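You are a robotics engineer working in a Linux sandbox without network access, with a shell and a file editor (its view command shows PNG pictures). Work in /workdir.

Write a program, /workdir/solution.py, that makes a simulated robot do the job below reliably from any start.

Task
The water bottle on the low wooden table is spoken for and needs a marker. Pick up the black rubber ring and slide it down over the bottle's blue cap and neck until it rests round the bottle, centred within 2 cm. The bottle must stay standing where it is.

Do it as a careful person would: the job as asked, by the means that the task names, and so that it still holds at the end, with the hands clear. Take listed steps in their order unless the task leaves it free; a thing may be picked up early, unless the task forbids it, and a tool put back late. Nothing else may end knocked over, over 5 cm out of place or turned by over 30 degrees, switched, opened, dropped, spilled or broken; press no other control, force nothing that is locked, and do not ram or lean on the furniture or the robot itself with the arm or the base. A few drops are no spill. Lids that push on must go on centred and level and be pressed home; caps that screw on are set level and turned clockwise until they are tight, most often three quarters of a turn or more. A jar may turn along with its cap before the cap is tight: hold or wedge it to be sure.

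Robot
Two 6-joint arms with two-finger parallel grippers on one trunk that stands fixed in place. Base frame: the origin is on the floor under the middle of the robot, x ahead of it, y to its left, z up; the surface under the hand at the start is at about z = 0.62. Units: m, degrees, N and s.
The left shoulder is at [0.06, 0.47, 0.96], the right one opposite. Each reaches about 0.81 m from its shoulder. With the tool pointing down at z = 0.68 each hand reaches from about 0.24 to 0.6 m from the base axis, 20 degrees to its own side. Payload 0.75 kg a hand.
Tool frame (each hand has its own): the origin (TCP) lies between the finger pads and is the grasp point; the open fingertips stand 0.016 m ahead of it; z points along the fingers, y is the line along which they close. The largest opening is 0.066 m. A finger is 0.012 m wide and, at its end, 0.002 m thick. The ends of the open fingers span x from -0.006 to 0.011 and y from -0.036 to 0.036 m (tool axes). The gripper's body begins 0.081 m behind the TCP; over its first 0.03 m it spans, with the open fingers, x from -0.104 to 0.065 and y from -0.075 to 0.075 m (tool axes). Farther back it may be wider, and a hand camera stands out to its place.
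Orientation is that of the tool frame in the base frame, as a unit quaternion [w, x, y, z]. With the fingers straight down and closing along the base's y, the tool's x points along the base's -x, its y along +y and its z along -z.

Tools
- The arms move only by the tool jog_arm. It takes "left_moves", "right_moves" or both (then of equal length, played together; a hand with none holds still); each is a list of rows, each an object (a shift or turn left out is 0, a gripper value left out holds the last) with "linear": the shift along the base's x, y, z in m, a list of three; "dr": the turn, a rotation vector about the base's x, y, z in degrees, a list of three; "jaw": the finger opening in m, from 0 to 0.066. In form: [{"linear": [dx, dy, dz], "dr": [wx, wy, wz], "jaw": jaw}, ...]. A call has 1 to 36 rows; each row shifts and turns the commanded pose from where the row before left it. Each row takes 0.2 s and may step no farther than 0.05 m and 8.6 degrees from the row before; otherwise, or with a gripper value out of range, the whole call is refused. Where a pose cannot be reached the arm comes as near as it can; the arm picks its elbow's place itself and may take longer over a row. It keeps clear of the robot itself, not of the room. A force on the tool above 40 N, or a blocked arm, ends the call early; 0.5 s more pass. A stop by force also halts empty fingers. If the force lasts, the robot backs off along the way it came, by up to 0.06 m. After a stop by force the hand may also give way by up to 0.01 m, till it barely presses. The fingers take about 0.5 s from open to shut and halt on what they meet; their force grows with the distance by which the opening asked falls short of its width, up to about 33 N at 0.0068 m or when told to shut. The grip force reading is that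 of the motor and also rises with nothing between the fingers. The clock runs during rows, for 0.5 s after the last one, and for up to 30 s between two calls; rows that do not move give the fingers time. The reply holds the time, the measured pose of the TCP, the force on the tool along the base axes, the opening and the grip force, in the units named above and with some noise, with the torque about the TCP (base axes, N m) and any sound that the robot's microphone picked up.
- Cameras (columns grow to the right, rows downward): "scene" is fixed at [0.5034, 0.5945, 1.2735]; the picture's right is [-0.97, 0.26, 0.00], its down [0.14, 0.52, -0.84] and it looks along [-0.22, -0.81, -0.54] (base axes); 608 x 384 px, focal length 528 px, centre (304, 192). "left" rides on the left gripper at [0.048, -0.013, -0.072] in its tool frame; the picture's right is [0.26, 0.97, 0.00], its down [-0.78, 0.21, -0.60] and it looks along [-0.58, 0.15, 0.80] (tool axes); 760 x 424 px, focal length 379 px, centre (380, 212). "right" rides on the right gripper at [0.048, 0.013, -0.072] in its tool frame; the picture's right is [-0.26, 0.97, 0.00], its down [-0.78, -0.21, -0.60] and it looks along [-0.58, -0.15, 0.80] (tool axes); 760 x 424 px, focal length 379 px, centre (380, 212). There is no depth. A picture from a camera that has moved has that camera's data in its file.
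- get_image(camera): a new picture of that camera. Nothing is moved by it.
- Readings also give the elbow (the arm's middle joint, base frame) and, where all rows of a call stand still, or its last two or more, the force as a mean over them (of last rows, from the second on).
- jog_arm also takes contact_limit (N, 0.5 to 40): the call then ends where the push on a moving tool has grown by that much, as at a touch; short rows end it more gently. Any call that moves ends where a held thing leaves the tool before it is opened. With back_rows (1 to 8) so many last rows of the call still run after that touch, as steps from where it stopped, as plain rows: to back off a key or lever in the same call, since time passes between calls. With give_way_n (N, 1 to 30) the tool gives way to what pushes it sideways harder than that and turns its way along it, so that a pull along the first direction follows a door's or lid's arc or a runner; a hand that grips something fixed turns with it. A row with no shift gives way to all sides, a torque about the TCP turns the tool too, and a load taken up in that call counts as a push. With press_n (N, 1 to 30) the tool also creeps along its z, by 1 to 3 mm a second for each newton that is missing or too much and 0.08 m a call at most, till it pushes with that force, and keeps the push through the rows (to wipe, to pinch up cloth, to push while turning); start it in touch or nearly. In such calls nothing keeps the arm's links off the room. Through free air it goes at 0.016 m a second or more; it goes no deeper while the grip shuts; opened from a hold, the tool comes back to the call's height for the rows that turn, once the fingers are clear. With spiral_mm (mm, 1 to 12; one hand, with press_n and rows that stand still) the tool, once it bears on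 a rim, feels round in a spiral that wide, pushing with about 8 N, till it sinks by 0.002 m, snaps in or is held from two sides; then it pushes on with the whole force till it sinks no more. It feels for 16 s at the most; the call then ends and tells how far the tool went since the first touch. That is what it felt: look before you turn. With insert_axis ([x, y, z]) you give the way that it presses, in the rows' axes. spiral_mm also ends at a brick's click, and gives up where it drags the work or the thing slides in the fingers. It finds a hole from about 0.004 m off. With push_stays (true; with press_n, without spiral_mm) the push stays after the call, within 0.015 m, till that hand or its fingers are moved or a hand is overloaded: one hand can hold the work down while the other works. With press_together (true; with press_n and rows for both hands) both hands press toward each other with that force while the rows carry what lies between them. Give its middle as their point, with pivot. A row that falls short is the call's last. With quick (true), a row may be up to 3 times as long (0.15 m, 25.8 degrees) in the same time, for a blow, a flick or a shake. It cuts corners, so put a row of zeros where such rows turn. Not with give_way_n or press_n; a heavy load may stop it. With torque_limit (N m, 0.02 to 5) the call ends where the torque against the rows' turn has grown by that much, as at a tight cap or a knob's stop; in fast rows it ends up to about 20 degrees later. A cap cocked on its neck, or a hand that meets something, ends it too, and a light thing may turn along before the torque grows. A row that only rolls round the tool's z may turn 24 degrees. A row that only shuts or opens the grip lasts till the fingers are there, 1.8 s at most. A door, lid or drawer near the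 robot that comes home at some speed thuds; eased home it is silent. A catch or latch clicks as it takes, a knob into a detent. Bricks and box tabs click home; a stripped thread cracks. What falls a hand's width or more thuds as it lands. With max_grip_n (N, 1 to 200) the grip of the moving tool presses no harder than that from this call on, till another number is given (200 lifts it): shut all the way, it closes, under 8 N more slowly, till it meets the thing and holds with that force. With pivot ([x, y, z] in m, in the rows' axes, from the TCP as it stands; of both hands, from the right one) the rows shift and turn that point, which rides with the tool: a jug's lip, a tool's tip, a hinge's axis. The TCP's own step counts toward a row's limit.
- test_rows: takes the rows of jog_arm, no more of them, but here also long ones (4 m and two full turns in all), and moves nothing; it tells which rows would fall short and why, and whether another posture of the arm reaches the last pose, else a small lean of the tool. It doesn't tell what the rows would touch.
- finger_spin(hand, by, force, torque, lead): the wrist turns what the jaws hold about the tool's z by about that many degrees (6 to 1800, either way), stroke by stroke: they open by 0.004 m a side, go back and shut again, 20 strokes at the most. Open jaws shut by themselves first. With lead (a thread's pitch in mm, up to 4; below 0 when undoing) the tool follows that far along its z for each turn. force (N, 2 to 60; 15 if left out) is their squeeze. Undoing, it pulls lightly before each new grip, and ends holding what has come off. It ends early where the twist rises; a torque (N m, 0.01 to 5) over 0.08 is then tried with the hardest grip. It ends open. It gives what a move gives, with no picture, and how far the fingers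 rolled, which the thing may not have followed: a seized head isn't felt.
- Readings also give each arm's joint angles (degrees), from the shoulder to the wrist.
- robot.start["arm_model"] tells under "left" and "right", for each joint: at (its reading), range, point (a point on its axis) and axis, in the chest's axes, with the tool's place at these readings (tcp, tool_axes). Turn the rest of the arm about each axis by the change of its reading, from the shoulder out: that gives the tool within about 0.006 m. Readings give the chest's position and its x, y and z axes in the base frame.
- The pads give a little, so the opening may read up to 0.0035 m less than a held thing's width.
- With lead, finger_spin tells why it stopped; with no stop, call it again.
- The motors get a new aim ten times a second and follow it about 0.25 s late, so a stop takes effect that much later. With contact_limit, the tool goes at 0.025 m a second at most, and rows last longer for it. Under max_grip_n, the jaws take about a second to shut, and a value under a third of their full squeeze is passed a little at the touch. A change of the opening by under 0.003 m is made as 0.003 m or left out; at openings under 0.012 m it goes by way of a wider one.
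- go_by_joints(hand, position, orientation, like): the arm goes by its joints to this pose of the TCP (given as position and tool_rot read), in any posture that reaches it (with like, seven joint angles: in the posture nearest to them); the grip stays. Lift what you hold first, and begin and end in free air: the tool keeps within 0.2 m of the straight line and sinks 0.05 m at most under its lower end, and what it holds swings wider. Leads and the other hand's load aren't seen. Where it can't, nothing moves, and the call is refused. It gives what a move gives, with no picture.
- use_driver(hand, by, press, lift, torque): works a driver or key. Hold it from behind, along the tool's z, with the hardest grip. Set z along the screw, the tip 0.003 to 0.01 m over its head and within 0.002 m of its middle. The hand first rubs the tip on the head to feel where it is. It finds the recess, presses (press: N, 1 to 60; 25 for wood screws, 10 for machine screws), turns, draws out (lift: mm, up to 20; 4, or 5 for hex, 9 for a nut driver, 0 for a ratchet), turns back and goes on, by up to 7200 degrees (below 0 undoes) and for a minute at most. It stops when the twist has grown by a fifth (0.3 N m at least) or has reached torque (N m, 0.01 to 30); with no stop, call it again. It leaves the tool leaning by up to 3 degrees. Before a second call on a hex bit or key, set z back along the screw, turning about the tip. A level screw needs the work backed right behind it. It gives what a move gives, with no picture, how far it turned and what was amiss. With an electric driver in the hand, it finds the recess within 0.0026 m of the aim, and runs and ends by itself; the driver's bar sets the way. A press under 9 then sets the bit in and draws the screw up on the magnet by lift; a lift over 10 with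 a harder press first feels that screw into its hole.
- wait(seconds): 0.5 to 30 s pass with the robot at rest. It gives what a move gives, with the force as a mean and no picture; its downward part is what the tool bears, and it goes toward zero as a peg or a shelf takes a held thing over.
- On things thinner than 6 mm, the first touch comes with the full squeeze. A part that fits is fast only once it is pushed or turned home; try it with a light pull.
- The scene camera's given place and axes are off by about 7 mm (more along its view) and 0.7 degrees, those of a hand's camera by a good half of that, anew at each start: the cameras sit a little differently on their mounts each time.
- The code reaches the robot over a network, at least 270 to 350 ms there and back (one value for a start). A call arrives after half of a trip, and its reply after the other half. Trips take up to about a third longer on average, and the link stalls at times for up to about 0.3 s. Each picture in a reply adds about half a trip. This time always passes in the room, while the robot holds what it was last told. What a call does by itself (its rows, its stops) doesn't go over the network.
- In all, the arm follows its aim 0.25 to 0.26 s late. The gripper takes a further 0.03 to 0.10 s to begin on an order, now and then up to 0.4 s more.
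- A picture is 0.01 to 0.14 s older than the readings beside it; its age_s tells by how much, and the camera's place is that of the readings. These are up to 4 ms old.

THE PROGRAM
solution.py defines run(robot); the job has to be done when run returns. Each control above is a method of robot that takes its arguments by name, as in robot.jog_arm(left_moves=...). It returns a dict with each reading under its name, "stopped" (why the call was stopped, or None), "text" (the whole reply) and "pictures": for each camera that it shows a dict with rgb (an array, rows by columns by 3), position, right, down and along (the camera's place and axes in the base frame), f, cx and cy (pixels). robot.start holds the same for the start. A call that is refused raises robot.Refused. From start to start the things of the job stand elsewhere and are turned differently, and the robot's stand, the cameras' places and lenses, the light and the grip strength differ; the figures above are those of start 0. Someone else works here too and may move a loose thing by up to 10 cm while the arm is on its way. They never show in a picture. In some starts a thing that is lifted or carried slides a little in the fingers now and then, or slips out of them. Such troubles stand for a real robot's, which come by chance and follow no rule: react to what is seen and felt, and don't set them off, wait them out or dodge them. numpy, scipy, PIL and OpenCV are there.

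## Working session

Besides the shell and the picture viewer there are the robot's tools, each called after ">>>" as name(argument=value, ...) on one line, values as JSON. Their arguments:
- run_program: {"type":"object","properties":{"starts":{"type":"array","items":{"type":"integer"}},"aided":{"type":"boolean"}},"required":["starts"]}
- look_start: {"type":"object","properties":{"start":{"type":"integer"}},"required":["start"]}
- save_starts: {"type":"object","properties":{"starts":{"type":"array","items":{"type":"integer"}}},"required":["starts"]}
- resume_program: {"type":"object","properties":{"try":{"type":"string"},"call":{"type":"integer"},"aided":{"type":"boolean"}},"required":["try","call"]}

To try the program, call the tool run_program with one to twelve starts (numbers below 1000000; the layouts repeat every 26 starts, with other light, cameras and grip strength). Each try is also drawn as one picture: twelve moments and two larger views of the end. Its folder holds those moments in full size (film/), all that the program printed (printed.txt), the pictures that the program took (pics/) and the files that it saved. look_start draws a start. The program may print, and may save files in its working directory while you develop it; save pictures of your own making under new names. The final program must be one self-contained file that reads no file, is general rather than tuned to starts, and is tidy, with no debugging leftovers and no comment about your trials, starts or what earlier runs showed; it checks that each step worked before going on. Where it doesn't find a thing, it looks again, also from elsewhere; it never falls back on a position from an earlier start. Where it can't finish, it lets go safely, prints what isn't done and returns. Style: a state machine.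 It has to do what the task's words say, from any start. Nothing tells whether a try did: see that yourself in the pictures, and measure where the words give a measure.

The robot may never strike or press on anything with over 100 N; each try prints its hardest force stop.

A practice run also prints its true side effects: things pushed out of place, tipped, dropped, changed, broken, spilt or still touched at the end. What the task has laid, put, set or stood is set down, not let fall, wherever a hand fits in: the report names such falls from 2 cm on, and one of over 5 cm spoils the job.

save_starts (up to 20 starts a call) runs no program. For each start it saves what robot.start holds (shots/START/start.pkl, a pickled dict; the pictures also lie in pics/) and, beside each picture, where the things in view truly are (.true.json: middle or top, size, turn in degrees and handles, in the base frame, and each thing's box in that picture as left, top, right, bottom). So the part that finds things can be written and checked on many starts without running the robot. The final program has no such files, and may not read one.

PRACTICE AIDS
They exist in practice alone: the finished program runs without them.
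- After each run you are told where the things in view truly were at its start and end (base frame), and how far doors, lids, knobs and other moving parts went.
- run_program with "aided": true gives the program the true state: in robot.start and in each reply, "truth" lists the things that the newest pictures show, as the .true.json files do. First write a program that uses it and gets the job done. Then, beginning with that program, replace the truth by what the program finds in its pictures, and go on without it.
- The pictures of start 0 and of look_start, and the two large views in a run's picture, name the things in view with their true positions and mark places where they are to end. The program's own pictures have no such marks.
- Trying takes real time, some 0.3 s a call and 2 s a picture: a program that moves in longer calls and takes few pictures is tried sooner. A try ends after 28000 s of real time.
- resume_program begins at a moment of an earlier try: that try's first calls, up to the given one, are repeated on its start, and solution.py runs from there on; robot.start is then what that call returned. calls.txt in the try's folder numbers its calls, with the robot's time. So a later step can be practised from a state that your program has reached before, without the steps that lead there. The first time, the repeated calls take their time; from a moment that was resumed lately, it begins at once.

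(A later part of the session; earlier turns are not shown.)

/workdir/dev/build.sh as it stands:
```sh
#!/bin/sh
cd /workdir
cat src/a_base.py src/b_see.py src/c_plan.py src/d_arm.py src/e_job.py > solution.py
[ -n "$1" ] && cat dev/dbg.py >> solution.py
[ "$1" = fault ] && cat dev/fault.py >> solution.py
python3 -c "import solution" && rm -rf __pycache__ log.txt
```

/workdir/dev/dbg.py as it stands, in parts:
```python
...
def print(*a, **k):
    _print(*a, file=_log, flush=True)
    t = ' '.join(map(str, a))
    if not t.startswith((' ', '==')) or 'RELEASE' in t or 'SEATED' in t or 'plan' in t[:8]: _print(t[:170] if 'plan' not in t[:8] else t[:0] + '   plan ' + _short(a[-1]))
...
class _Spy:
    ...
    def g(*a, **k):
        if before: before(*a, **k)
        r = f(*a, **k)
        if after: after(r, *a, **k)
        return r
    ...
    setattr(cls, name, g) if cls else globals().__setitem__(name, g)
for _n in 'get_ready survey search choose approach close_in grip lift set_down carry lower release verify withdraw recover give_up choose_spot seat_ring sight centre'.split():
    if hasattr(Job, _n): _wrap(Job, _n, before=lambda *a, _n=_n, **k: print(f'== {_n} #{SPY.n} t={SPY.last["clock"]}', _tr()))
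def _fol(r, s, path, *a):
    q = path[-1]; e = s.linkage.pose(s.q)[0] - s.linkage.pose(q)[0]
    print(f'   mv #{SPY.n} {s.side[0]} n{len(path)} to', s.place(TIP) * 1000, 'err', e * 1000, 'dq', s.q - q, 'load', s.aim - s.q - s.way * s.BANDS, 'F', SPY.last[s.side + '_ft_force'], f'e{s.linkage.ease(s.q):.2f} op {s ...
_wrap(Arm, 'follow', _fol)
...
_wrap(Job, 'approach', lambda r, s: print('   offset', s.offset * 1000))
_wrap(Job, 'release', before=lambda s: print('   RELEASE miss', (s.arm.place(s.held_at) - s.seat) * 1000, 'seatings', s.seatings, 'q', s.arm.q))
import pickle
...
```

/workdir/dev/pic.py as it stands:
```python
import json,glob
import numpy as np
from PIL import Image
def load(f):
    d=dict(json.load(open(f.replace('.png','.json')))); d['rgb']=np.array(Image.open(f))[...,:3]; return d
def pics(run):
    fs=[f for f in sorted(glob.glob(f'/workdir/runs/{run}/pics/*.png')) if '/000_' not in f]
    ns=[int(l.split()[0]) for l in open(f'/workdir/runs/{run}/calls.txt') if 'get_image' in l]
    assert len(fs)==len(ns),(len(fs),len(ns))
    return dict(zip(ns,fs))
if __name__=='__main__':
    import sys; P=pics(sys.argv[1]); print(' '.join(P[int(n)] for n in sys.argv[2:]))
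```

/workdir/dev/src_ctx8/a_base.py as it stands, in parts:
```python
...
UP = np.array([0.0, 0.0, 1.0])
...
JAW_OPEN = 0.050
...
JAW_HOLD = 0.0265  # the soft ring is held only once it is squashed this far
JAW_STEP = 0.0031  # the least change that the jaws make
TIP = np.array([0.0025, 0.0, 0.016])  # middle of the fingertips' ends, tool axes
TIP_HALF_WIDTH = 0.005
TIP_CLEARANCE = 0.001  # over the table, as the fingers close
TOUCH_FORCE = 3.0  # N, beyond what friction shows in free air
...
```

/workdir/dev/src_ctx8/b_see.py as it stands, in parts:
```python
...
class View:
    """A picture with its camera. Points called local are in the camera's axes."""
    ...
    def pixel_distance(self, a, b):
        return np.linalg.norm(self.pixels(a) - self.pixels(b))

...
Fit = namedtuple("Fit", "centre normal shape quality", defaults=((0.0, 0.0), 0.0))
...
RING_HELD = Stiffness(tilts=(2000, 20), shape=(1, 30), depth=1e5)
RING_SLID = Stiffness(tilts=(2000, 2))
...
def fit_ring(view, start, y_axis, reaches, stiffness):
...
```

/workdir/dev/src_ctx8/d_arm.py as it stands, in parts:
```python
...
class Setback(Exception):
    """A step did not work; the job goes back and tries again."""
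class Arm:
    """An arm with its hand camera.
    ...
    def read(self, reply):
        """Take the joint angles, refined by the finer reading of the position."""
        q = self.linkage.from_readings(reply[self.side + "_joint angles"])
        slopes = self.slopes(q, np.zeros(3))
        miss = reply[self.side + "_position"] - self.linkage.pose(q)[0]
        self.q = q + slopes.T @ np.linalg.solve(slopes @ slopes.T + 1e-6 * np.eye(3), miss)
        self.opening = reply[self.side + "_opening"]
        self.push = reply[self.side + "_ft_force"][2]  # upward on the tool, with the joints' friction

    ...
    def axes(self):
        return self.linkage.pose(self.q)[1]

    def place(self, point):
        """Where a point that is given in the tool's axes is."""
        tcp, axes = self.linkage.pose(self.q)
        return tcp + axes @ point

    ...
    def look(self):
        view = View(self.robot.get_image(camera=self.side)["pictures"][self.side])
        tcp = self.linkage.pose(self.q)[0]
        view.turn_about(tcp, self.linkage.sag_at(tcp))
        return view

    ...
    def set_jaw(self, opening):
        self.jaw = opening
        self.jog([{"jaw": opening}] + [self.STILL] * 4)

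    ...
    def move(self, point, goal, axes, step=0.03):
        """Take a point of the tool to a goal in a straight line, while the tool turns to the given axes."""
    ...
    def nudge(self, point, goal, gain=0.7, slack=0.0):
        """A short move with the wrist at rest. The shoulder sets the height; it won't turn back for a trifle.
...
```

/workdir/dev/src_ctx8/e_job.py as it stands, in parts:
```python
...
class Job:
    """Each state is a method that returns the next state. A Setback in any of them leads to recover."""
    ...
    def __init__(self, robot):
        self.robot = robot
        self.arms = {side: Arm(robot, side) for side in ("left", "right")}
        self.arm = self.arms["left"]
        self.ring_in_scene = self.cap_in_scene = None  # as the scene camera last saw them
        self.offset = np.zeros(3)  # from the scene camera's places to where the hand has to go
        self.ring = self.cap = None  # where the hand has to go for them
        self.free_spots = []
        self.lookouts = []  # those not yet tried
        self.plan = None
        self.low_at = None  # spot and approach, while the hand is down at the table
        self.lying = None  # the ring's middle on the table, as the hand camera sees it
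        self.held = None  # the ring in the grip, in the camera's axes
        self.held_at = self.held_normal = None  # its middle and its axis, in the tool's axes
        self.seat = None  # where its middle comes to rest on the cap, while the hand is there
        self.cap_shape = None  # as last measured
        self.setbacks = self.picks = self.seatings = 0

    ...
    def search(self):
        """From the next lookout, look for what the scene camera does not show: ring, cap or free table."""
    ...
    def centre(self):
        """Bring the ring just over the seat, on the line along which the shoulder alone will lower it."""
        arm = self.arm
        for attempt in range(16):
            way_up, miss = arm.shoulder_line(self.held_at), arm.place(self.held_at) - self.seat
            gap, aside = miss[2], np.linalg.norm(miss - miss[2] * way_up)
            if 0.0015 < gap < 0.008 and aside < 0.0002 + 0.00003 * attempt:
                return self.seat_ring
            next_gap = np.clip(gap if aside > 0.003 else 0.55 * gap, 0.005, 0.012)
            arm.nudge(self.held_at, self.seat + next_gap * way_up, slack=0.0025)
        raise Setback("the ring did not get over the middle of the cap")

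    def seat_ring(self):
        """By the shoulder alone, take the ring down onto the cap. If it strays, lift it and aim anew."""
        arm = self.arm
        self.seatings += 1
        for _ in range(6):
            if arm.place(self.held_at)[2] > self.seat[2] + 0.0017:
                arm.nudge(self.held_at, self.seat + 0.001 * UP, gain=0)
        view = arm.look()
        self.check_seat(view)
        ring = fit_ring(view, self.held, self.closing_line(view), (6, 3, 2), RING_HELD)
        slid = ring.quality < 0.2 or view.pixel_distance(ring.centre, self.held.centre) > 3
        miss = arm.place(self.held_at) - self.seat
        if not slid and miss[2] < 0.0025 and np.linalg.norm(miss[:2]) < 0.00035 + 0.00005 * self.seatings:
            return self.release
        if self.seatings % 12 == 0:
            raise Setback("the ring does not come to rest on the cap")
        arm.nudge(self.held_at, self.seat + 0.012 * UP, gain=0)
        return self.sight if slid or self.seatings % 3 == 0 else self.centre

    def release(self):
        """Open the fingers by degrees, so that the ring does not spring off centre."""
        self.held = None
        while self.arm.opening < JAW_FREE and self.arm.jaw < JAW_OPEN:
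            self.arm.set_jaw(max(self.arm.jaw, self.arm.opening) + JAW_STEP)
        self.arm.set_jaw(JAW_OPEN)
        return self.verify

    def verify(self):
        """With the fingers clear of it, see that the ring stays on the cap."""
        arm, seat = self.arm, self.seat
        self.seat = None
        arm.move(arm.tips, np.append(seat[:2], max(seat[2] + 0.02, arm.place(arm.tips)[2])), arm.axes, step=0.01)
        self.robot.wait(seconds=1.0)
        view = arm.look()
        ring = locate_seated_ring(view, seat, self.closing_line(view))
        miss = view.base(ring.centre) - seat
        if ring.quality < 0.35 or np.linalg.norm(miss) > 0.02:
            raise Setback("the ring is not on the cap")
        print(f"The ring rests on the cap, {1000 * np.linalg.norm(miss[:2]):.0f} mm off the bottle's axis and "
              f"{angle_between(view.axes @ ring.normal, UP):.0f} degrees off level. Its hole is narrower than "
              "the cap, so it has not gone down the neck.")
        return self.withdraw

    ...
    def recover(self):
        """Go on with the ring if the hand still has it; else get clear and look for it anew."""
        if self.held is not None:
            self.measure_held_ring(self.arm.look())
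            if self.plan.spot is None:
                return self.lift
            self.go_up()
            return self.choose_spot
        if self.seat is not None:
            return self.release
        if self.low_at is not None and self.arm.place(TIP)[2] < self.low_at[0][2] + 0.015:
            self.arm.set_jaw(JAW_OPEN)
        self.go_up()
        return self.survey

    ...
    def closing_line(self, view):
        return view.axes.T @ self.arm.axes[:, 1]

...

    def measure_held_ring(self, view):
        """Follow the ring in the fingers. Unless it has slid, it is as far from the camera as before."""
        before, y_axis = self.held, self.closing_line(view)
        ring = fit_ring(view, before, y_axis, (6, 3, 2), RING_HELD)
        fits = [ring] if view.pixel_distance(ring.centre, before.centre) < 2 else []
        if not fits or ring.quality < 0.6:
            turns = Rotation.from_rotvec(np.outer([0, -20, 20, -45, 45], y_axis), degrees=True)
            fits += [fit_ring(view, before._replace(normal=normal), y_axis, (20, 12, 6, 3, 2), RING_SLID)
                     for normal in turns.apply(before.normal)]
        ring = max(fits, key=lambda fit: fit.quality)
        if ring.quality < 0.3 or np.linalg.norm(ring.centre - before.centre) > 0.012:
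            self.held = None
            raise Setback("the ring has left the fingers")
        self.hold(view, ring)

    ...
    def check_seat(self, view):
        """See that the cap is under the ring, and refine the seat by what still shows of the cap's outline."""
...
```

View /workdir/dev/m1.png

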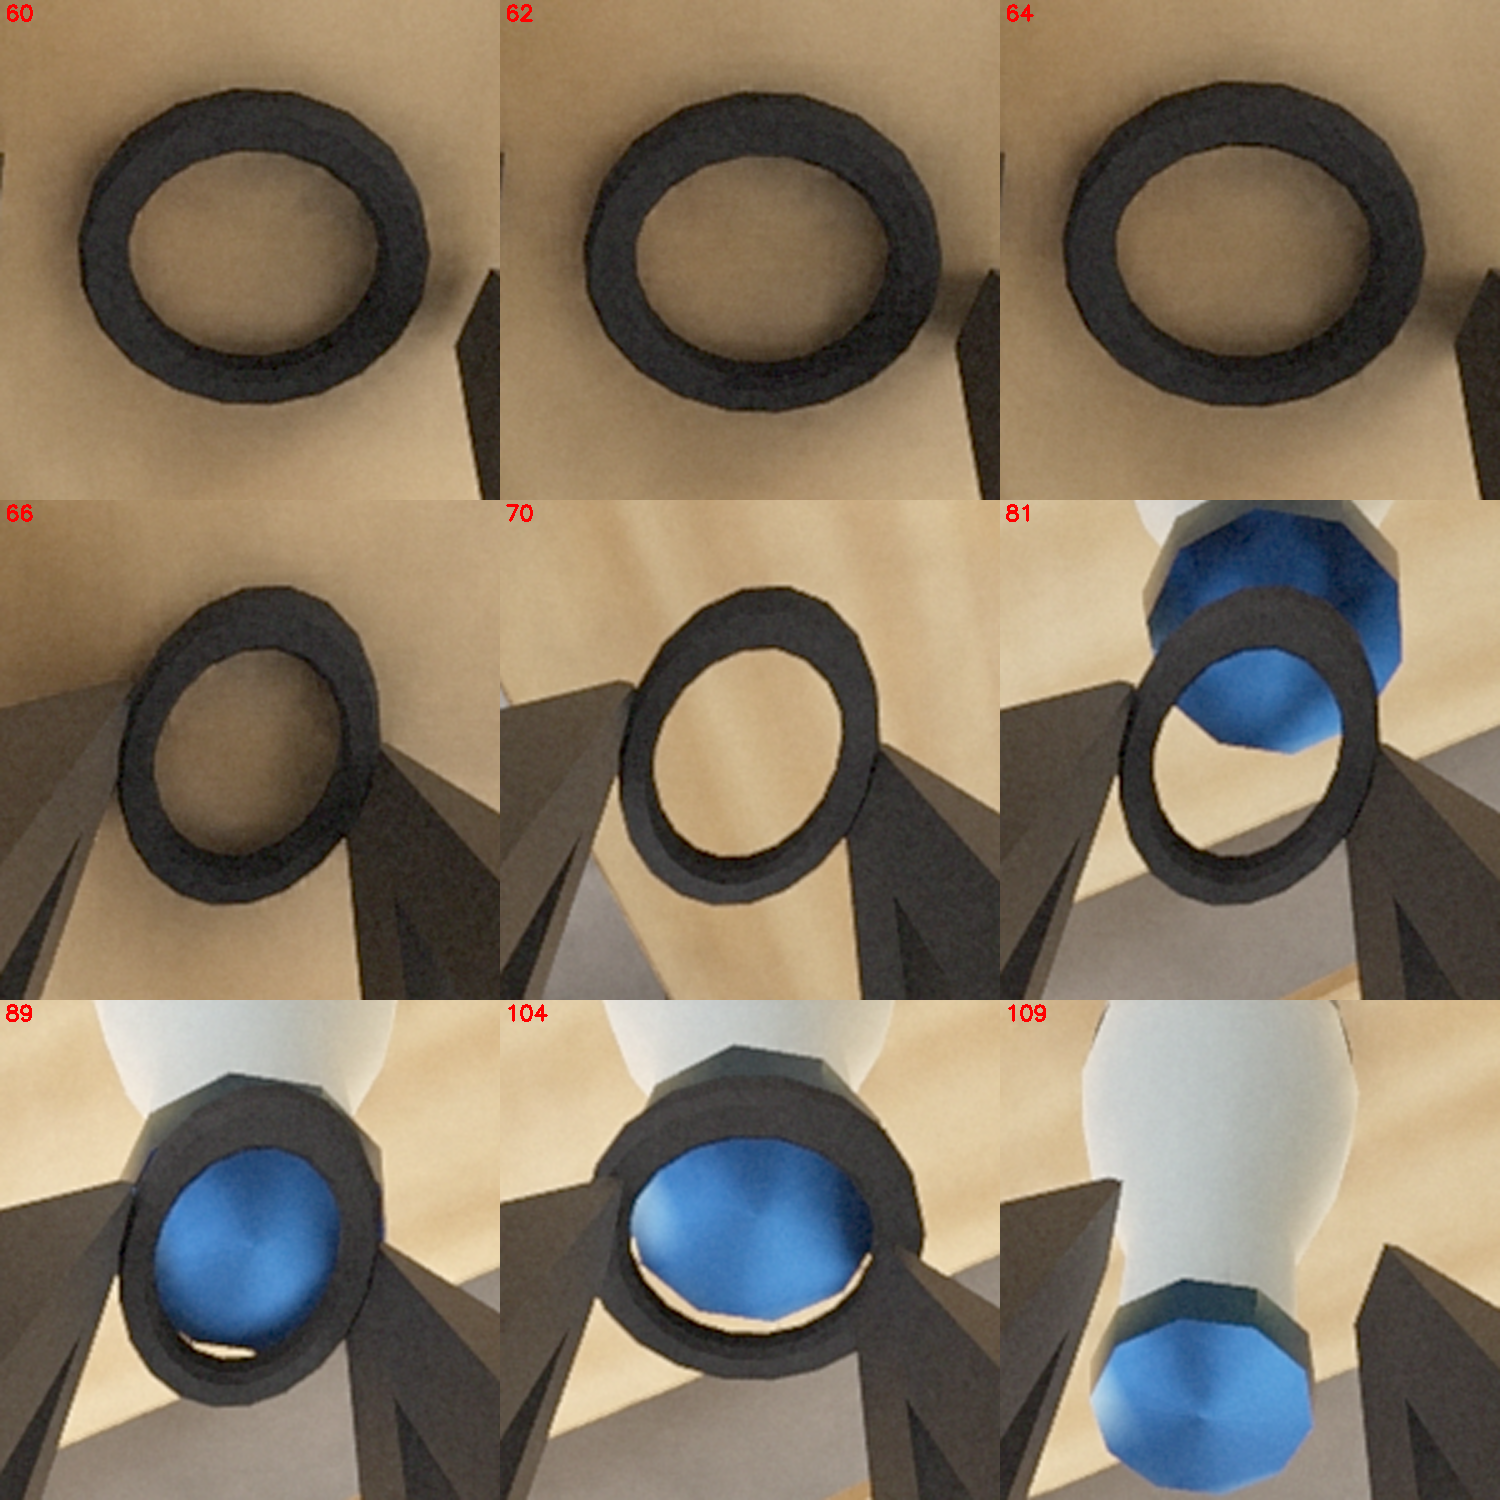

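```bash
cd /workdir && cat > solution.py <<'E'
def run(robot):
    s = robot.start
    print({k: s[k] for k in ('clock', 'left_position', 'left_opening', 'left_grasp_force', 'left_ft_force', 'stopped') if k in s})
    r = robot.get_image(camera='left')
    print([(t['name'], t['centre'], t['tilt']) for t in r.get('truth', [])])
E
```

```text
(no output)
```

>>> resume_program(try="048_start2007", call=90, aided=true)

```text
start 2007: the program ran to its end; ended at 152 s after 1 calls; force stops 0; side effects: none; picture: runs/050_start2007/film.png
truly, at the start (base frame, m): rubber sealing ring middle [0.381, -0.137, 0.623], turned -128.0 degrees; water bottle middle [0.462, 0.117, 0.733], turned 171.0 degrees; copper washer middle [0.516, -0.25, 0.622], turned 90.0 degrees
truly, at the end (base frame, m): rubber sealing ring middle [0.464, 0.116, 0.848], turned 9.0 degrees; water bottle middle [0.462, 0.117, 0.733], turned 171.0 degrees
{'clock': 151.5, 'left_position': [0.4661, 0.1181, 0.8767], 'left_opening': 0.027, 'left_grasp_force': 0.0, 'left_ft_force': [-3.1, 2.6, -7.6], 'stopped': None}
[('rubber sealing ring', [0.464, 0.116, 0.849], 6), ('water bottle', [0.462, 0.117, 0.733], 0), ('copper washer', [0.516, -0.25, 0.622], 0)]
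```

>>> resume_program(try="048_start2007", call=96, aided=true)

```text
start 2007: the program ran to its end; ended at 160 s after 1 calls; force stops 0; side effects: none; picture: runs/051_start2007/film.png
truly, at the start (base frame, m): rubber sealing ring middle [0.381, -0.137, 0.623], turned -128.0 degrees; water bottle middle [0.462, 0.117, 0.733], turned 171.0 degrees; copper washer middle [0.516, -0.25, 0.622], turned 90.0 degrees
truly, at the end (base frame, m): rubber sealing ring middle [0.464, 0.116, 0.848], turned 9.0 degrees; water bottle middle [0.462, 0.117, 0.733], turned 171.0 degrees
{'clock': 159.8, 'left_position': [0.4651, 0.118, 0.8723], 'left_opening': 0.027, 'left_grasp_force': 0.0, 'left_ft_force': [-11.8, 8.7, -3.0], 'stopped': None}
[('rubber sealing ring', [0.464, 0.116, 0.848], 9), ('water bottle', [0.462, 0.117, 0.733], 0)]
```

>>> resume_program(try="048_start2007", call=101, aided=true)

```text
start 2007: the program ran to its end; ended at 167 s after 1 calls; force stops 0; side effects: sealring is still touched; picture: runs/052_start2007/film.png
truly, at the start (base frame, m): rubber sealing ring middle [0.381, -0.137, 0.623], turned -128.0 degrees; water bottle middle [0.462, 0.117, 0.733], turned 171.0 degrees; copper washer middle [0.516, -0.25, 0.622], turned 90.0 degrees
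truly, at the end (base frame, m): rubber sealing ring middle [0.464, 0.115, 0.849], turned 9.0 degrees; water bottle middle [0.462, 0.117, 0.734], turned 171.0 degrees
{'clock': 166.3, 'left_position': [0.4655, 0.1173, 0.8707], 'left_opening': 0.027, 'left_grasp_force': 0.4, 'left_ft_force': [-8.4, 6.3, 14.6], 'stopped': None}
[('rubber sealing ring', [0.464, 0.115, 0.849], 6), ('water bottle', [0.462, 0.117, 0.734], 0)]
```

>>> resume_program(try="048_start2007", call=88, aided=true)

```text
start 2007: the program ran to its end; ended at 149 s after 1 calls; force stops 0; side effects: sealring is still touched; picture: runs/053_start2007/film.png
truly, at the start (base frame, m): rubber sealing ring middle [0.381, -0.137, 0.623], turned -128.0 degrees; water bottle middle [0.462, 0.117, 0.733], turned 171.0 degrees; copper washer middle [0.516, -0.25, 0.622], turned 90.0 degrees
truly, at the end (base frame, m): rubber sealing ring middle [0.462, 0.116, 0.85], turned 7.0 degrees; water bottle middle [0.462, 0.117, 0.733], turned 171.0 degrees
{'clock': 148.2, 'left_position': [0.4641, 0.1182, 0.8665], 'left_opening': 0.0246, 'left_grasp_force': 2.4, 'left_ft_force': [-12.4, 9.4, 1.1], 'stopped': None}
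[('rubber sealing ring', [0.462, 0.116, 0.85], 1), ('water bottle', [0.462, 0.117, 0.733], 0), ('copper washer', [0.516, -0.25, 0.622], 0)]
```

>>> resume_program(try="048_start2007", call=87, aided=true)

```text
start 2007: the program ran to its end; ended at 148 s after 1 calls; force stops 0; side effects: sealring is still touched; picture: runs/054_start2007/film.png
truly, at the start (base frame, m): rubber sealing ring middle [0.381, -0.137, 0.623], turned -128.0 degrees; water bottle middle [0.462, 0.117, 0.733], turned 171.0 degrees; copper washer middle [0.516, -0.25, 0.622], turned 90.0 degrees
truly, at the end (base frame, m): rubber sealing ring middle [0.462, 0.116, 0.851], turned 7.0 degrees; water bottle middle [0.462, 0.117, 0.733], turned 171.0 degrees
{'clock': 146.9, 'left_position': [0.4643, 0.1181, 0.8678], 'left_opening': 0.0246, 'left_grasp_force': 2.4, 'left_ft_force': [-4.6, 3.2, 3.6], 'stopped': None}
[('rubber sealing ring', [0.462, 0.116, 0.851], 2), ('water bottle', [0.462, 0.117, 0.733], 0), ('copper washer', [0.516, -0.25, 0.622], 0)]
```

```bash
cd /workdir && sh dev/build.sh dev; python3 - <<'E'
import glob,re
for f in sorted(glob.glob('runs/04[1579]_*/log.txt')):
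    L=open(f).read().split('\n'); out=[]; held=False; ops=[]
    for l in L:
        m=re.search(r'jaw \((0\.0265),\) ([\d.]+) ([\d.]+)',l)
        if m: held=True; ops=[]; g=(float(m[2])*1000,float(m[3])); continue
        if held and (l.startswith('   jaw') or 'left the fingers' in l):
            held=False
            if ops: out.append(f'{g[0]:.1f}/{g[1]}N [{min(ops)} {max(ops)}]'+('L' if 'left the' in l else ''))
        m=re.search(r' op ([\d.]+)$',l)
        if m and held: ops.append(float(m[1]))
    print(f.split('/')[1],*out)
E
```

```text
041_start37 25.7/1.6N [25.7 25.7]
041_start38 25.1/2.8N [25.1 25.2]
041_start39 25.3/2.8N [25.3 25.3]
041_start40 25.2/2.9N [25.2 25.2]
041_start41 25.2/1.9N [25.2 25.2] 24.9/2.6N [24.9 24.9]
041_start42 25.2/2.1N [25.2 25.2]
041_start43 25.7/2.5N [25.7 25.7] 25.4/2.4N [25.4 25.7]
041_start44 25.5/2.9N [25.5 25.5]
041_start45 25.1/3.1N [25.1 25.1]
041_start47 25.2/2.3N [25.2 25.2]
041_start48 27.0/3.5N [27.0 27.0]
041_start49 25.4/2.5N [25.4 25.4]
045_start54 25.2/2.3N [25.2 25.2]L 27.3/3.6N [27.0 27.0]
045_start56 25.3/3.3N [25.3 25.3]
045_start58 25.0/2.0N [25.0 26.9]L 25.0/2.9N [25.0 25.0]
045_start59 25.5/2.1N [25.5 26.5]L
045_start61 25.5/2.8N [25.5 25.5]L 27.2/1.7N [27.2 27.2]
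045_start63 25.5/2.5N [25.5 25.5]
045_start64 24.9/2.5N [24.9 25.2]
045_start65 25.2/3.1N [25.2 25.2]
045_start66 26.9/2.5N [26.9 26.9]
045_start70 25.3/1.9N [25.3 25.3]
045_start71 25.6/2.4N [25.6 25.6]
045_start75 25.2/3.3N [25.2 26.3]L 26.8/1.6N [26.8 27.0]
047_start1008 25.2/2.9N [25.2 25.2]
047_start1012 27.0/2.5N [26.7 26.7] 25.5/3.3N [25.5 25.5]
047_start1018 25.2/2.6N [25.2 25.2]
047_start1023 25.5/2.5N [25.2 25.2]
047_start1025 25.2/3.3N [25.2 25.2]
047_start1036 25.2/2.5N [25.2 25.2]
047_start1038 25.9/2.1N [25.9 25.9] 24.8/2.8N [24.8 24.8]
047_start1039 25.2/2.8N [25.4 25.4]
047_start1046 25.3/2.7N [25.3 25.3]
047_start1051 26.0/2.7N [25.8 26.0]
047_start1057 24.9/2.4N [24.9 24.9] 25.1/2.1N [25.1 25.1]
047_start75 25.2/3.6N [25.2 25.2]
049_start2007 26.7/1.5N [26.7 26.7] 24.9/2.3N [24.9 25.2]
```

```bash
cd /workdir && python3 - <<'E'
import glob,re
qs=[]
for f in sorted(glob.glob('runs/04[1-79]_*/log.txt')):
    L=open(f).read().split('\n'); st=None; o=[]
    for l in L:
        if l.startswith('=='): st=l.split()[1]
        if st=='seat_ring' and l.startswith('   ring #'):
            m=re.search(r'sh ([-\d.]+) sl [-\d.]+ q ([\d.]+)',l); o.append((float(m[1]),float(m[2])))
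    qs+=o
    if o: print(f.split('/')[1],o)
import numpy as np
qs=np.array(qs); print(len(qs),np.sort(qs[:,1])[:15],np.sort(qs[:,0])[:10])
E
cat > dev/t_left.py <<'E'
import sys,glob; sys.path[:0]=['/workdir/dev']
import importlib.util,numpy as np
from pic import load,pics
src=''.join(open(f'/workdir/src/{n}.py').read() for n in 'a_base b_see c_plan d_arm e_job'.split()); exec(src)
np.set_printoptions(precision=2,suppress=True)
P=pics('048_start2007')
v=View(load(P[70])); y=np.array([0.97,0.21,0.15]); y/=np.linalg.norm(y)
held=fit_ring(v,Fit(np.array([0.001,-0.0155,0.0960]),v.axes.T@UP,(0.29,0)),y,(12,6,3,2),RING_HELD); print(held)
for f in [P[81],P[89],P[104]]+[sorted(glob.glob(f'/workdir/runs/{r}_start2007/pics/*left.png'))[-1] for r in ('053','050','051','052')]:
    v=View(load(f)); r=fit_ring(v,held,y,(6,3,2),RING_HELD); print(f[-35:],'held',r.centre*1000,r.shape,round(r.quality,2),round(v.pixel_distance(r.centre,held.centre),1))
    for n in Rotation.from_rotvec(np.outer([0,-20,20,-45,45],y),degrees=True).apply(held.normal):
        r=fit_ring(v,held._replace(normal=n),y,(20,12,6,3,2),RING_SLID); print('     slid',r.centre*1000,np.array(r.shape),round(r.quality,2))
E
python3 dev/t_left.py
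```

```text
041_start37 [(0.27, 0.41), (0.275, 0.43), (0.272, 0.38)]
041_start38 [(0.298, 0.49), (0.284, 0.6), (0.289, 0.59), (0.291, 0.58)]
041_start39 [(0.27, 0.38), (0.276, 0.41)]
041_start40 [(0.288, 0.65), (0.287, 0.66), (0.292, 0.64)]
041_start41 [(0.293, 0.71), (0.296, 0.63), (0.294, 0.66), (0.292, 0.55)]
041_start42 [(0.288, 0.79), (0.283, 0.7)]
041_start43 [(0.28, 0.64), (0.283, 0.69)]
041_start44 [(0.277, 0.7), (0.275, 0.63)]
041_start45 [(0.262, 0.41), (0.278, 0.47)]
041_start47 [(0.295, 0.63), (0.294, 0.51)]
041_start48 [(0.242, 0.75), (0.243, 0.8)]
041_start49 [(0.284, 0.71), (0.285, 0.65)]
045_start54 [(0.234, 0.81), (0.236, 0.7)]
045_start56 [(0.284, 0.66), (0.287, 0.62)]
045_start58 [(0.299, 0.59)]
045_start61 [(0.228, 0.67), (0.237, 0.63), (0.235, 0.62)]
045_start63 [(0.281, 0.53), (0.28, 0.5), (0.281, 0.47), (0.278, 0.51), (0.279, 0.49)]
045_start64 [(0.292, 0.57), (0.295, 0.59), (0.299, 0.57)]
045_start65 [(0.271, 0.4), (0.276, 0.38)]
045_start66 [(0.237, 0.68), (0.238, 0.69), (0.239, 0.68)]
045_start70 [(0.275, 0.66), (0.277, 0.67), (0.279, 0.72), (0.278, 0.65), (0.28, 0.72), (0.278, 0.66)]
045_start71 [(0.261, 0.47)]
045_start75 [(0.247, 0.51), (0.244, 0.51), (0.241, 0.51), (0.243, 0.51)]
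047_start1008 [(0.286, 0.76), (0.288, 0.77), (0.287, 0.76), (0.288, 0.75), (0.289, 0.75), (0.287, 0.72)]
047_start1012 [(0.279, 0.64), (0.28, 0.63)]
047_start1018 [(0.283, 0.6)]
047_start1023 [(0.284, 0.57), (0.284, 0.66), (0.286, 0.64)]
047_start1025 [(0.291, 0.47)]
047_start1036 [(0.285, 0.49), (0.281, 0.57), (0.287, 0.44), (0.286, 0.42), (0.279, 0.59)]
047_start1038 [(0.295, 0.64), (0.292, 0.61), (0.292, 0.66), (0.293, 0.61), (0.296, 0.63)]
047_start1039 [(0.273, 0.5), (0.275, 0.47)]
047_start1046 [(0.292, 0.43), (0.287, 0.57), (0.286, 0.59), (0.286, 0.57), (0.287, 0.56), (0.29, 0.56)]
047_start1051 [(0.265, 0.61)]
047_start1057 [(0.294, 0.74), (0.292, 0.84), (0.298, 0.68), (0.295, 0.71)]
047_start75 [(0.289, 0.51), (0.291, 0.53), (0.289, 0.52), (0.291, 0.52), (0.29, 0.51)]
049_start2007 [(0.291, 0.57), (0.291, 0.6)]
105 [0.38 0.38 0.38 0.4  0.41 0.41 0.41 0.42 0.43 0.43 0.44 0.47 0.47 0.47
 0.47] [0.228 0.234 0.235 0.236 0.237 0.237 0.238 0.239 0.241 0.242]
Fit(centre=array([ 0.  , -0.01,  0.1 ]), normal=array([-0.05,  0.61, -0.79]), shape=array([0.29, 0.01]), quality=np.float64(0.9375))
uns/048_start2007/pics/096_left.png held [  0.86 -13.19  96.  ] [0.29 0.01] 0.86 0.0
     slid [  0.85 -13.14  95.77] [0.29 0.01] 0.86
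     slid [  0.86 -13.12  95.67] [0.29 0.01] 0.86
     slid [  0.85 -13.16  95.9 ] [0.29 0.01] 0.84
     slid [  1.24 -15.61  97.88] [0.29 0.01] 0.17
     slid [  0.86 -13.17  95.95] [0.29 0.01] 0.82
uns/048_start2007/pics/105_left.png held [  0.89 -13.23  96.  ] [0.29 0.01] 0.57 0.2
     slid [  0.93 -13.09  94.96] [0.29 0.01] 0.56
     slid [  0.91 -13.06  94.85] [0.29 0.01] 0.55
     slid [  0.9  -13.09  94.77] [0.29 0.01] 0.53
     slid [  0.69 -16.02  99.54] [0.29 0.01] 0.31
     slid [  0.84 -14.09  96.14] [0.29 0.01] 0.47
uns/048_start2007/pics/122_left.png held [  1.3  -14.86  96.  ] [0.05 0.03] 0.69 6.8
     slid [  0.93 -10.85  72.22] [0.29 0.01] 0.57
     slid [  0.92 -10.83  72.15] [0.29 0.01] 0.51
     slid [  0.92 -10.85  72.06] [0.29 0.01] 0.51
     slid [  1.79 -14.03  74.74] [0.29 0.01] 0.28
     slid [ 0.49 -9.72 79.01] [0.29 0.01] 0.44
uns/053_start2007/pics/111_left.png held [  0.9  -13.25  96.  ] [0.29 0.01] 0.58 0.3
     slid [  0.93 -13.14  95.04] [0.29 0.01] 0.55
     slid [  0.9  -13.13  94.85] [0.29 0.01] 0.54
     slid [  0.89 -13.15  95.02] [0.29 0.01] 0.55
     slid [  0.72 -16.04  99.8 ] [0.29 0.01] 0.31
     slid [  0.89 -14.2   96.05] [0.29 0.01] 0.49
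uns/050_start2007/pics/113_left.png held [  0.97 -14.19  96.  ] [0.33 0.01] 0.02 4.0
     slid [  0.36 -14.31  76.72] [0.29 0.01] 0.51
     slid [  0.37 -14.3   76.65] [0.29 0.01] 0.52
     slid [  0.37 -14.28  76.4 ] [0.29 0.01] 0.51
     slid [  0.41 -14.28  76.49] [0.29 0.01] 0.51
     slid [ -0.19 -13.48  85.76] [0.29 0.01] 0.46
uns/051_start2007/pics/122_left.png held [  0.98 -15.51  96.  ] [0.08 0.05] 0.69 9.2
     slid [  0.63 -11.72  74.75] [0.29 0.01] 0.51
     slid [  0.63 -11.74  74.91] [0.29 0.01] 0.61
     slid [  0.62 -11.68  74.46] [0.29 0.01] 0.52
     slid [  1.73 -14.98  76.11] [0.29 0.01] 0.29
     slid [  0.66 -11.68  74.4 ] [0.29 0.01] 0.59
uns/052_start2007/pics/129_left.png held [  1.3  -14.97  96.  ] [0.05 0.03] 0.73 7.3
     slid [  0.93 -10.95  72.29] [0.29 0.01] 0.58
     slid [  0.92 -10.92  72.2 ] [0.29 0.01] 0.49
     slid [  0.91 -10.95  72.24] [0.29 0.01] 0.56
     slid [  1.89 -14.13  74.49] [0.29 0.01] 0.28
     slid [  0.94 -10.85  72.26] [0.29 0.01] 0.54
```

```bash
cd /workdir && cat > solution.py <<'E'
def run(robot):
    s = robot.start
    print({k: s[k] for k in ('clock', 'left_position', 'left_opening', 'left_grasp_force', 'left_ft_force', 'stopped') if k in s})
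    r = robot.get_image(camera='left')
    print([(t['name'], t['centre'], t['tilt']) for t in r.get('truth', [])])
E
```

```text
(no output)
```

>>> resume_program(try="048_start2007", call=105, aided=true)

```text
start 2007: the program ran to its end; ended at 172 s after 1 calls; force stops 0; side effects: sealring is still touched; picture: runs/055_start2007/film.png
truly, at the start (base frame, m): rubber sealing ring middle [0.381, -0.137, 0.623], turned -128.0 degrees; water bottle middle [0.462, 0.117, 0.733], turned 171.0 degrees; copper washer middle [0.516, -0.25, 0.622], turned 90.0 degrees
truly, at the end (base frame, m): rubber sealing ring middle [0.464, 0.116, 0.849], turned 9.0 degrees; water bottle middle [0.462, 0.117, 0.734], turned 171.0 degrees
{'clock': 171.3, 'left_position': [0.4655, 0.1174, 0.8707], 'left_opening': 0.027, 'left_grasp_force': 0.4, 'left_ft_force': [1.1, -1.8, 5.3], 'stopped': None}
[('rubber sealing ring', [0.464, 0.116, 0.849], 5), ('water bottle', [0.462, 0.117, 0.734], 0)]
```

>>> resume_program(try="048_start2007", call=106, aided=true)

```text
start 2007: the program ran to its end; ended at 174 s after 1 calls; force stops 0; side effects: sealring is still touched; picture: runs/056_start2007/film.png
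truly, at the start (base frame, m): rubber sealing ring middle [0.381, -0.137, 0.623], turned -128.0 degrees; water bottle middle [0.462, 0.117, 0.733], turned 171.0 degrees; copper washer middle [0.516, -0.25, 0.622], turned 90.0 degrees
truly, at the end (base frame, m): rubber sealing ring middle [0.443, 0.132, 0.851], turned 8.0 degrees; water bottle middle [0.452, 0.125, 0.736], turned 171.0 degrees
{'clock': 173.4, 'left_position': [0.444, 0.1342, 0.8723], 'left_opening': 0.027, 'left_grasp_force': 0.4, 'left_ft_force': [15.5, -12.4, 4.3], 'stopped': None}
[('rubber sealing ring', [0.443, 0.132, 0.851], 1), ('water bottle', [0.452, 0.125, 0.736], 7)]
```

```bash
cd /workdir && python3 - <<'E'
import re
def sub(f,a,b):
    s=open(f).read(); assert s.count(a)==1,(f,a,s.count(a)); open(f,'w').write(s.replace(a,b))
sub('src/a_base.py','''JAW_STEP = 0.0031  # the least change that the jaws make
''','''JAW_STEP = 0.0031  # the least change that the jaws make
LEAST_SQUEEZE = 1.0  # N, with which the fingers hold the ring
LEAST_SQUASH = 0.13  # of a held ring, as a share of its width
''')
sub('src/d_arm.py','''        self.opening = reply[self.side + "_opening"]
''','''        self.opening, self.squeeze = reply[self.side + "_opening"], reply[self.side + "_grasp_force"]
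''')
sub('src/e_job.py','''        for attempt in range(16):
            way_up, miss''','''        for attempt in range(16):
            if arm.squeeze < LEAST_SQUEEZE:
                self.measure_held_ring(arm.look())
            way_up, miss''')
sub('src/e_job.py','''        if self.seatings % 12 == 0:
            raise Setback("the ring does not come to rest on the cap")
        arm.nudge(self.held_at, self.seat + 0.012 * UP, gain=0)
        return self.sight if slid or self.seatings % 3 == 0 else self.centre
''','''        if self.seatings % 12 == 0:
            raise Setback("the ring does not come to rest on the cap")
        return self.lift_off

    def lift_off(self):
        """Rise clear of the cap before any move to the side, and see that the ring has come along."""
        arm, before = self.arm, self.held_at
        for _ in range(6):
            arm.nudge(self.held_at, self.seat + 0.012 * UP, gain=0)
            if arm.place(self.held_at)[2] > self.seat[2] + 0.005:
                self.measure_held_ring(arm.look())
                slid = np.linalg.norm(self.held_at - before) > 0.0007
                return self.sight if slid or self.seatings % 3 == 0 else self.centre
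        raise Setback("the hand does not rise from the cap")
''')
sub('src/e_job.py','''        arm.move(arm.tips, np.append(seat[:2], max(seat[2] + 0.02, arm.place(arm.tips)[2])), arm.axes, step=0.01)
        self.robot.wait(seconds=1.0)
''','''        arm.move(arm.tips, np.append(seat[:2], max(seat[2] + 0.02, arm.place(arm.tips)[2])), arm.axes, step=0.01)
        arm.set_jaw(JAW_OPEN)
''')
sub('src/e_job.py','''        if self.seat is not None:
            return self.release
''','''        if self.seat is not None:
            return self.release if self.arm.jaw > JAW_HOLD else self.verify
''')
sub('src/e_job.py','''        if ring.quality < 0.3 or np.linalg.norm(ring.centre - before.centre) > 0.012:
''','''        if ring.quality < 0.3 or ring.shape[0] < LEAST_SQUASH or np.linalg.norm(ring.centre - before.centre) > 0.012:
''')
sub('dev/dbg.py','seat_ring sight centre','seat_ring sight centre lift_off')
sub('dev/dbg.py',"op {s.opening*1000:.1f}')","sq {s.squeeze} op {s.opening*1000:.1f}')")
E
sed -n '/def seat_ring/,/def withdraw/p' src/e_job.py
```

```text
    def seat_ring(self):
        """By the shoulder alone, take the ring down onto the cap. If it strays, lift it and aim anew."""
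        arm = self.arm
        self.seatings += 1
        for _ in range(6):
            if arm.place(self.held_at)[2] > self.seat[2] + 0.0017:
                arm.nudge(self.held_at, self.seat + 0.001 * UP, gain=0)
        view = arm.look()
        self.check_seat(view)
        ring = fit_ring(view, self.held, self.closing_line(view), (6, 3, 2), RING_HELD)
        slid = ring.quality < 0.2 or view.pixel_distance(ring.centre, self.held.centre) > 3
        miss = arm.place(self.held_at) - self.seat
        if not slid and miss[2] < 0.0025 and np.linalg.norm(miss[:2]) < 0.00035 + 0.00005 * self.seatings:
            return self.release
        if self.seatings % 12 == 0:
            raise Setback("the ring does not come to rest on the cap")
        return self.lift_off

    def lift_off(self):
        """Rise clear of the cap before any move to the side, and see that the ring has come along."""
        arm, before = self.arm, self.held_at
        for _ in range(6):
            arm.nudge(self.held_at, self.seat + 0.012 * UP, gain=0)
            if arm.place(self.held_at)[2] > self.seat[2] + 0.005:
                self.measure_held_ring(arm.look())
                slid = np.linalg.norm(self.held_at - before) > 0.0007
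                return self.sight if slid or self.seatings % 3 == 0 else self.centre
        raise Setback("the hand does not rise from the cap")

    def release(self):
        """Open the fingers by degrees, so that the ring does not spring off centre."""
        self.held = None
        while self.arm.opening < JAW_FREE and self.arm.jaw < JAW_OPEN:
            self.arm.set_jaw(max(self.arm.jaw, self.arm.opening) + JAW_STEP)
        self.arm.set_jaw(JAW_OPEN)
        return self.verify

    def verify(self):
        """With the fingers clear of it, see that the ring stays on the cap."""
        arm, seat = self.arm, self.seat
        self.seat = None
        arm.move(arm.tips, np.append(seat[:2], max(seat[2] + 0.02, arm.place(arm.tips)[2])), arm.axes, step=0.01)
        arm.set_jaw(JAW_OPEN)
        view = arm.look()
        ring = locate_seated_ring(view, seat, self.closing_line(view))
        miss = view.base(ring.centre) - seat
        if ring.quality < 0.35 or np.linalg.norm(miss) > 0.02:
            raise Setback("the ring is not on the cap")
        print(f"The ring rests on the cap, {1000 * np.linalg.norm(miss[:2]):.0f} mm off the bottle's axis and "
              f"{angle_between(view.axes @ ring.normal, UP):.0f} degrees off level. Its hole is narrower than "
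              "the cap, so it has not gone down the neck.")
        return self.withdraw

    def withdraw(self):
```

```bash
cd /workdir && python3 - <<'E'
import re
def sub(f,a,b):
    s=open(f).read(); assert s.count(a)==1,(f,a,s.count(a)); open(f,'w').write(s.replace(a,b))
f='src/e_job.py'; s=open(f).read()
i,j=s.index('    def seat_ring'),s.index('    def release')
s=s[:i]+'''    def seat_ring(self):
        """By the shoulder alone, take the ring down onto the cap, and see whether it has strayed."""
        arm = self.arm
        for _ in range(6):
            if arm.place(self.held_at)[2] > self.seat[2] + 0.0017:
                arm.nudge(self.held_at, self.seat + 0.001 * UP, gain=0)
        view = arm.look()
        self.check_seat(view)
        miss = arm.place(self.held_at) - self.seat
        seated = miss[2] < 0.0025 and np.linalg.norm(miss[:2]) < 0.0004 + 0.00005 * self.lift_offs
        return self.release if seated and not self.has_slid(view) else self.lift_off

    def lift_off(self):
        """To aim anew, rise clear of the cap before any move to the side, and see that the ring has come along."""
        arm = self.arm
        self.lift_offs += 1
        for _ in range(6):
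            arm.nudge(self.held_at, self.seat + 0.012 * UP, gain=0)
            if arm.place(self.held_at)[2] > self.seat[2] + 0.005:
                break
        else:
            raise Setback("the hand does not rise from the cap")
        if self.lift_offs % 12 == 0:
            raise Setback("the ring does not come to rest on the cap")
        view = arm.look()
        if self.has_slid(view):
            self.measure_held_ring(view)
            return self.sight
        return self.sight if self.lift_offs % 3 == 0 else self.centre

'''+s[j:]
open(f,'w').write(s)
sub(f,'''            if arm.squeeze < LEAST_SQUEEZE:
                self.measure_held_ring(arm.look())
''','''            if arm.squeeze < LEAST_SQUEEZE and self.has_slid(arm.look()):
                return self.lift_off
''')
sub(f,'self.setbacks = self.picks = self.seatings = 0','self.setbacks = self.picks = self.lift_offs = 0')
sub(f,'''    def measure_held_ring(self, view):''','''    def has_slid(self, view):
        """Whether the ring no longer sits in the fingers as it did."""
        ring = fit_ring(view, self.held, self.closing_line(view), (6, 3, 2), RING_HELD)
        shift = view.pixel_distance(ring.centre, self.held.centre)
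        return ring.quality < 0.2 or ring.shape[0] < LEAST_SQUASH or shift > 3

    def measure_held_ring(self, view):''')
sub('dev/dbg.py',"'seatings', s.seatings","'lift_offs', s.lift_offs")
E
cat > dev/fault2.py <<'E'

# ---- fault injection 2: the ring is left on the cap or lost just above it
_G = {'on': True}
def _pop(s):
    _G['on'] = False; print('FAULT pop')
    SPY.jog_arm(**{s.arm.side + '_moves': [{'jaw': 0.031}, Arm.STILL, Arm.STILL, {'jaw': 0.035}, Arm.STILL, Arm.STILL, {'jaw': 0.039}] + [Arm.STILL] * 3})
def _shut(s):
    s.arm.read(SPY.jog_arm(**{s.arm.side + '_moves': [{'jaw': JAW_HOLD}] + [Arm.STILL] * 4}))
_seat_ring = Job.seat_ring
def seat_ring(s):
    nxt = _seat_ring(s)
    if not _G['on']: return nxt
    _pop(s)
    for _ in range(3):
        if s.arm.place(s.held_at)[2] < s.seat[2] + 0.0065: s.arm.nudge(s.held_at, s.seat + 0.010 * UP, gain=0)
    _shut(s)
    print('mode', _G['mode'])
    if _G['mode'] == 2: s.arm.squeeze = 3.0; return s.seat_ring
    return s.lift_off if _G['mode'] else s.centre
Job.seat_ring = seat_ring
_run = run
def run(robot):
    _G['mode'] = int(robot.start['pictures']['scene']['rgb'].sum()) % 3
    _run(robot)
E
sh dev/build.sh dev; cat dev/fault2.py >> solution.py; python3 -c "import solution"; rm -rf __pycache__ log.txt
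```

```text
(no output)
```

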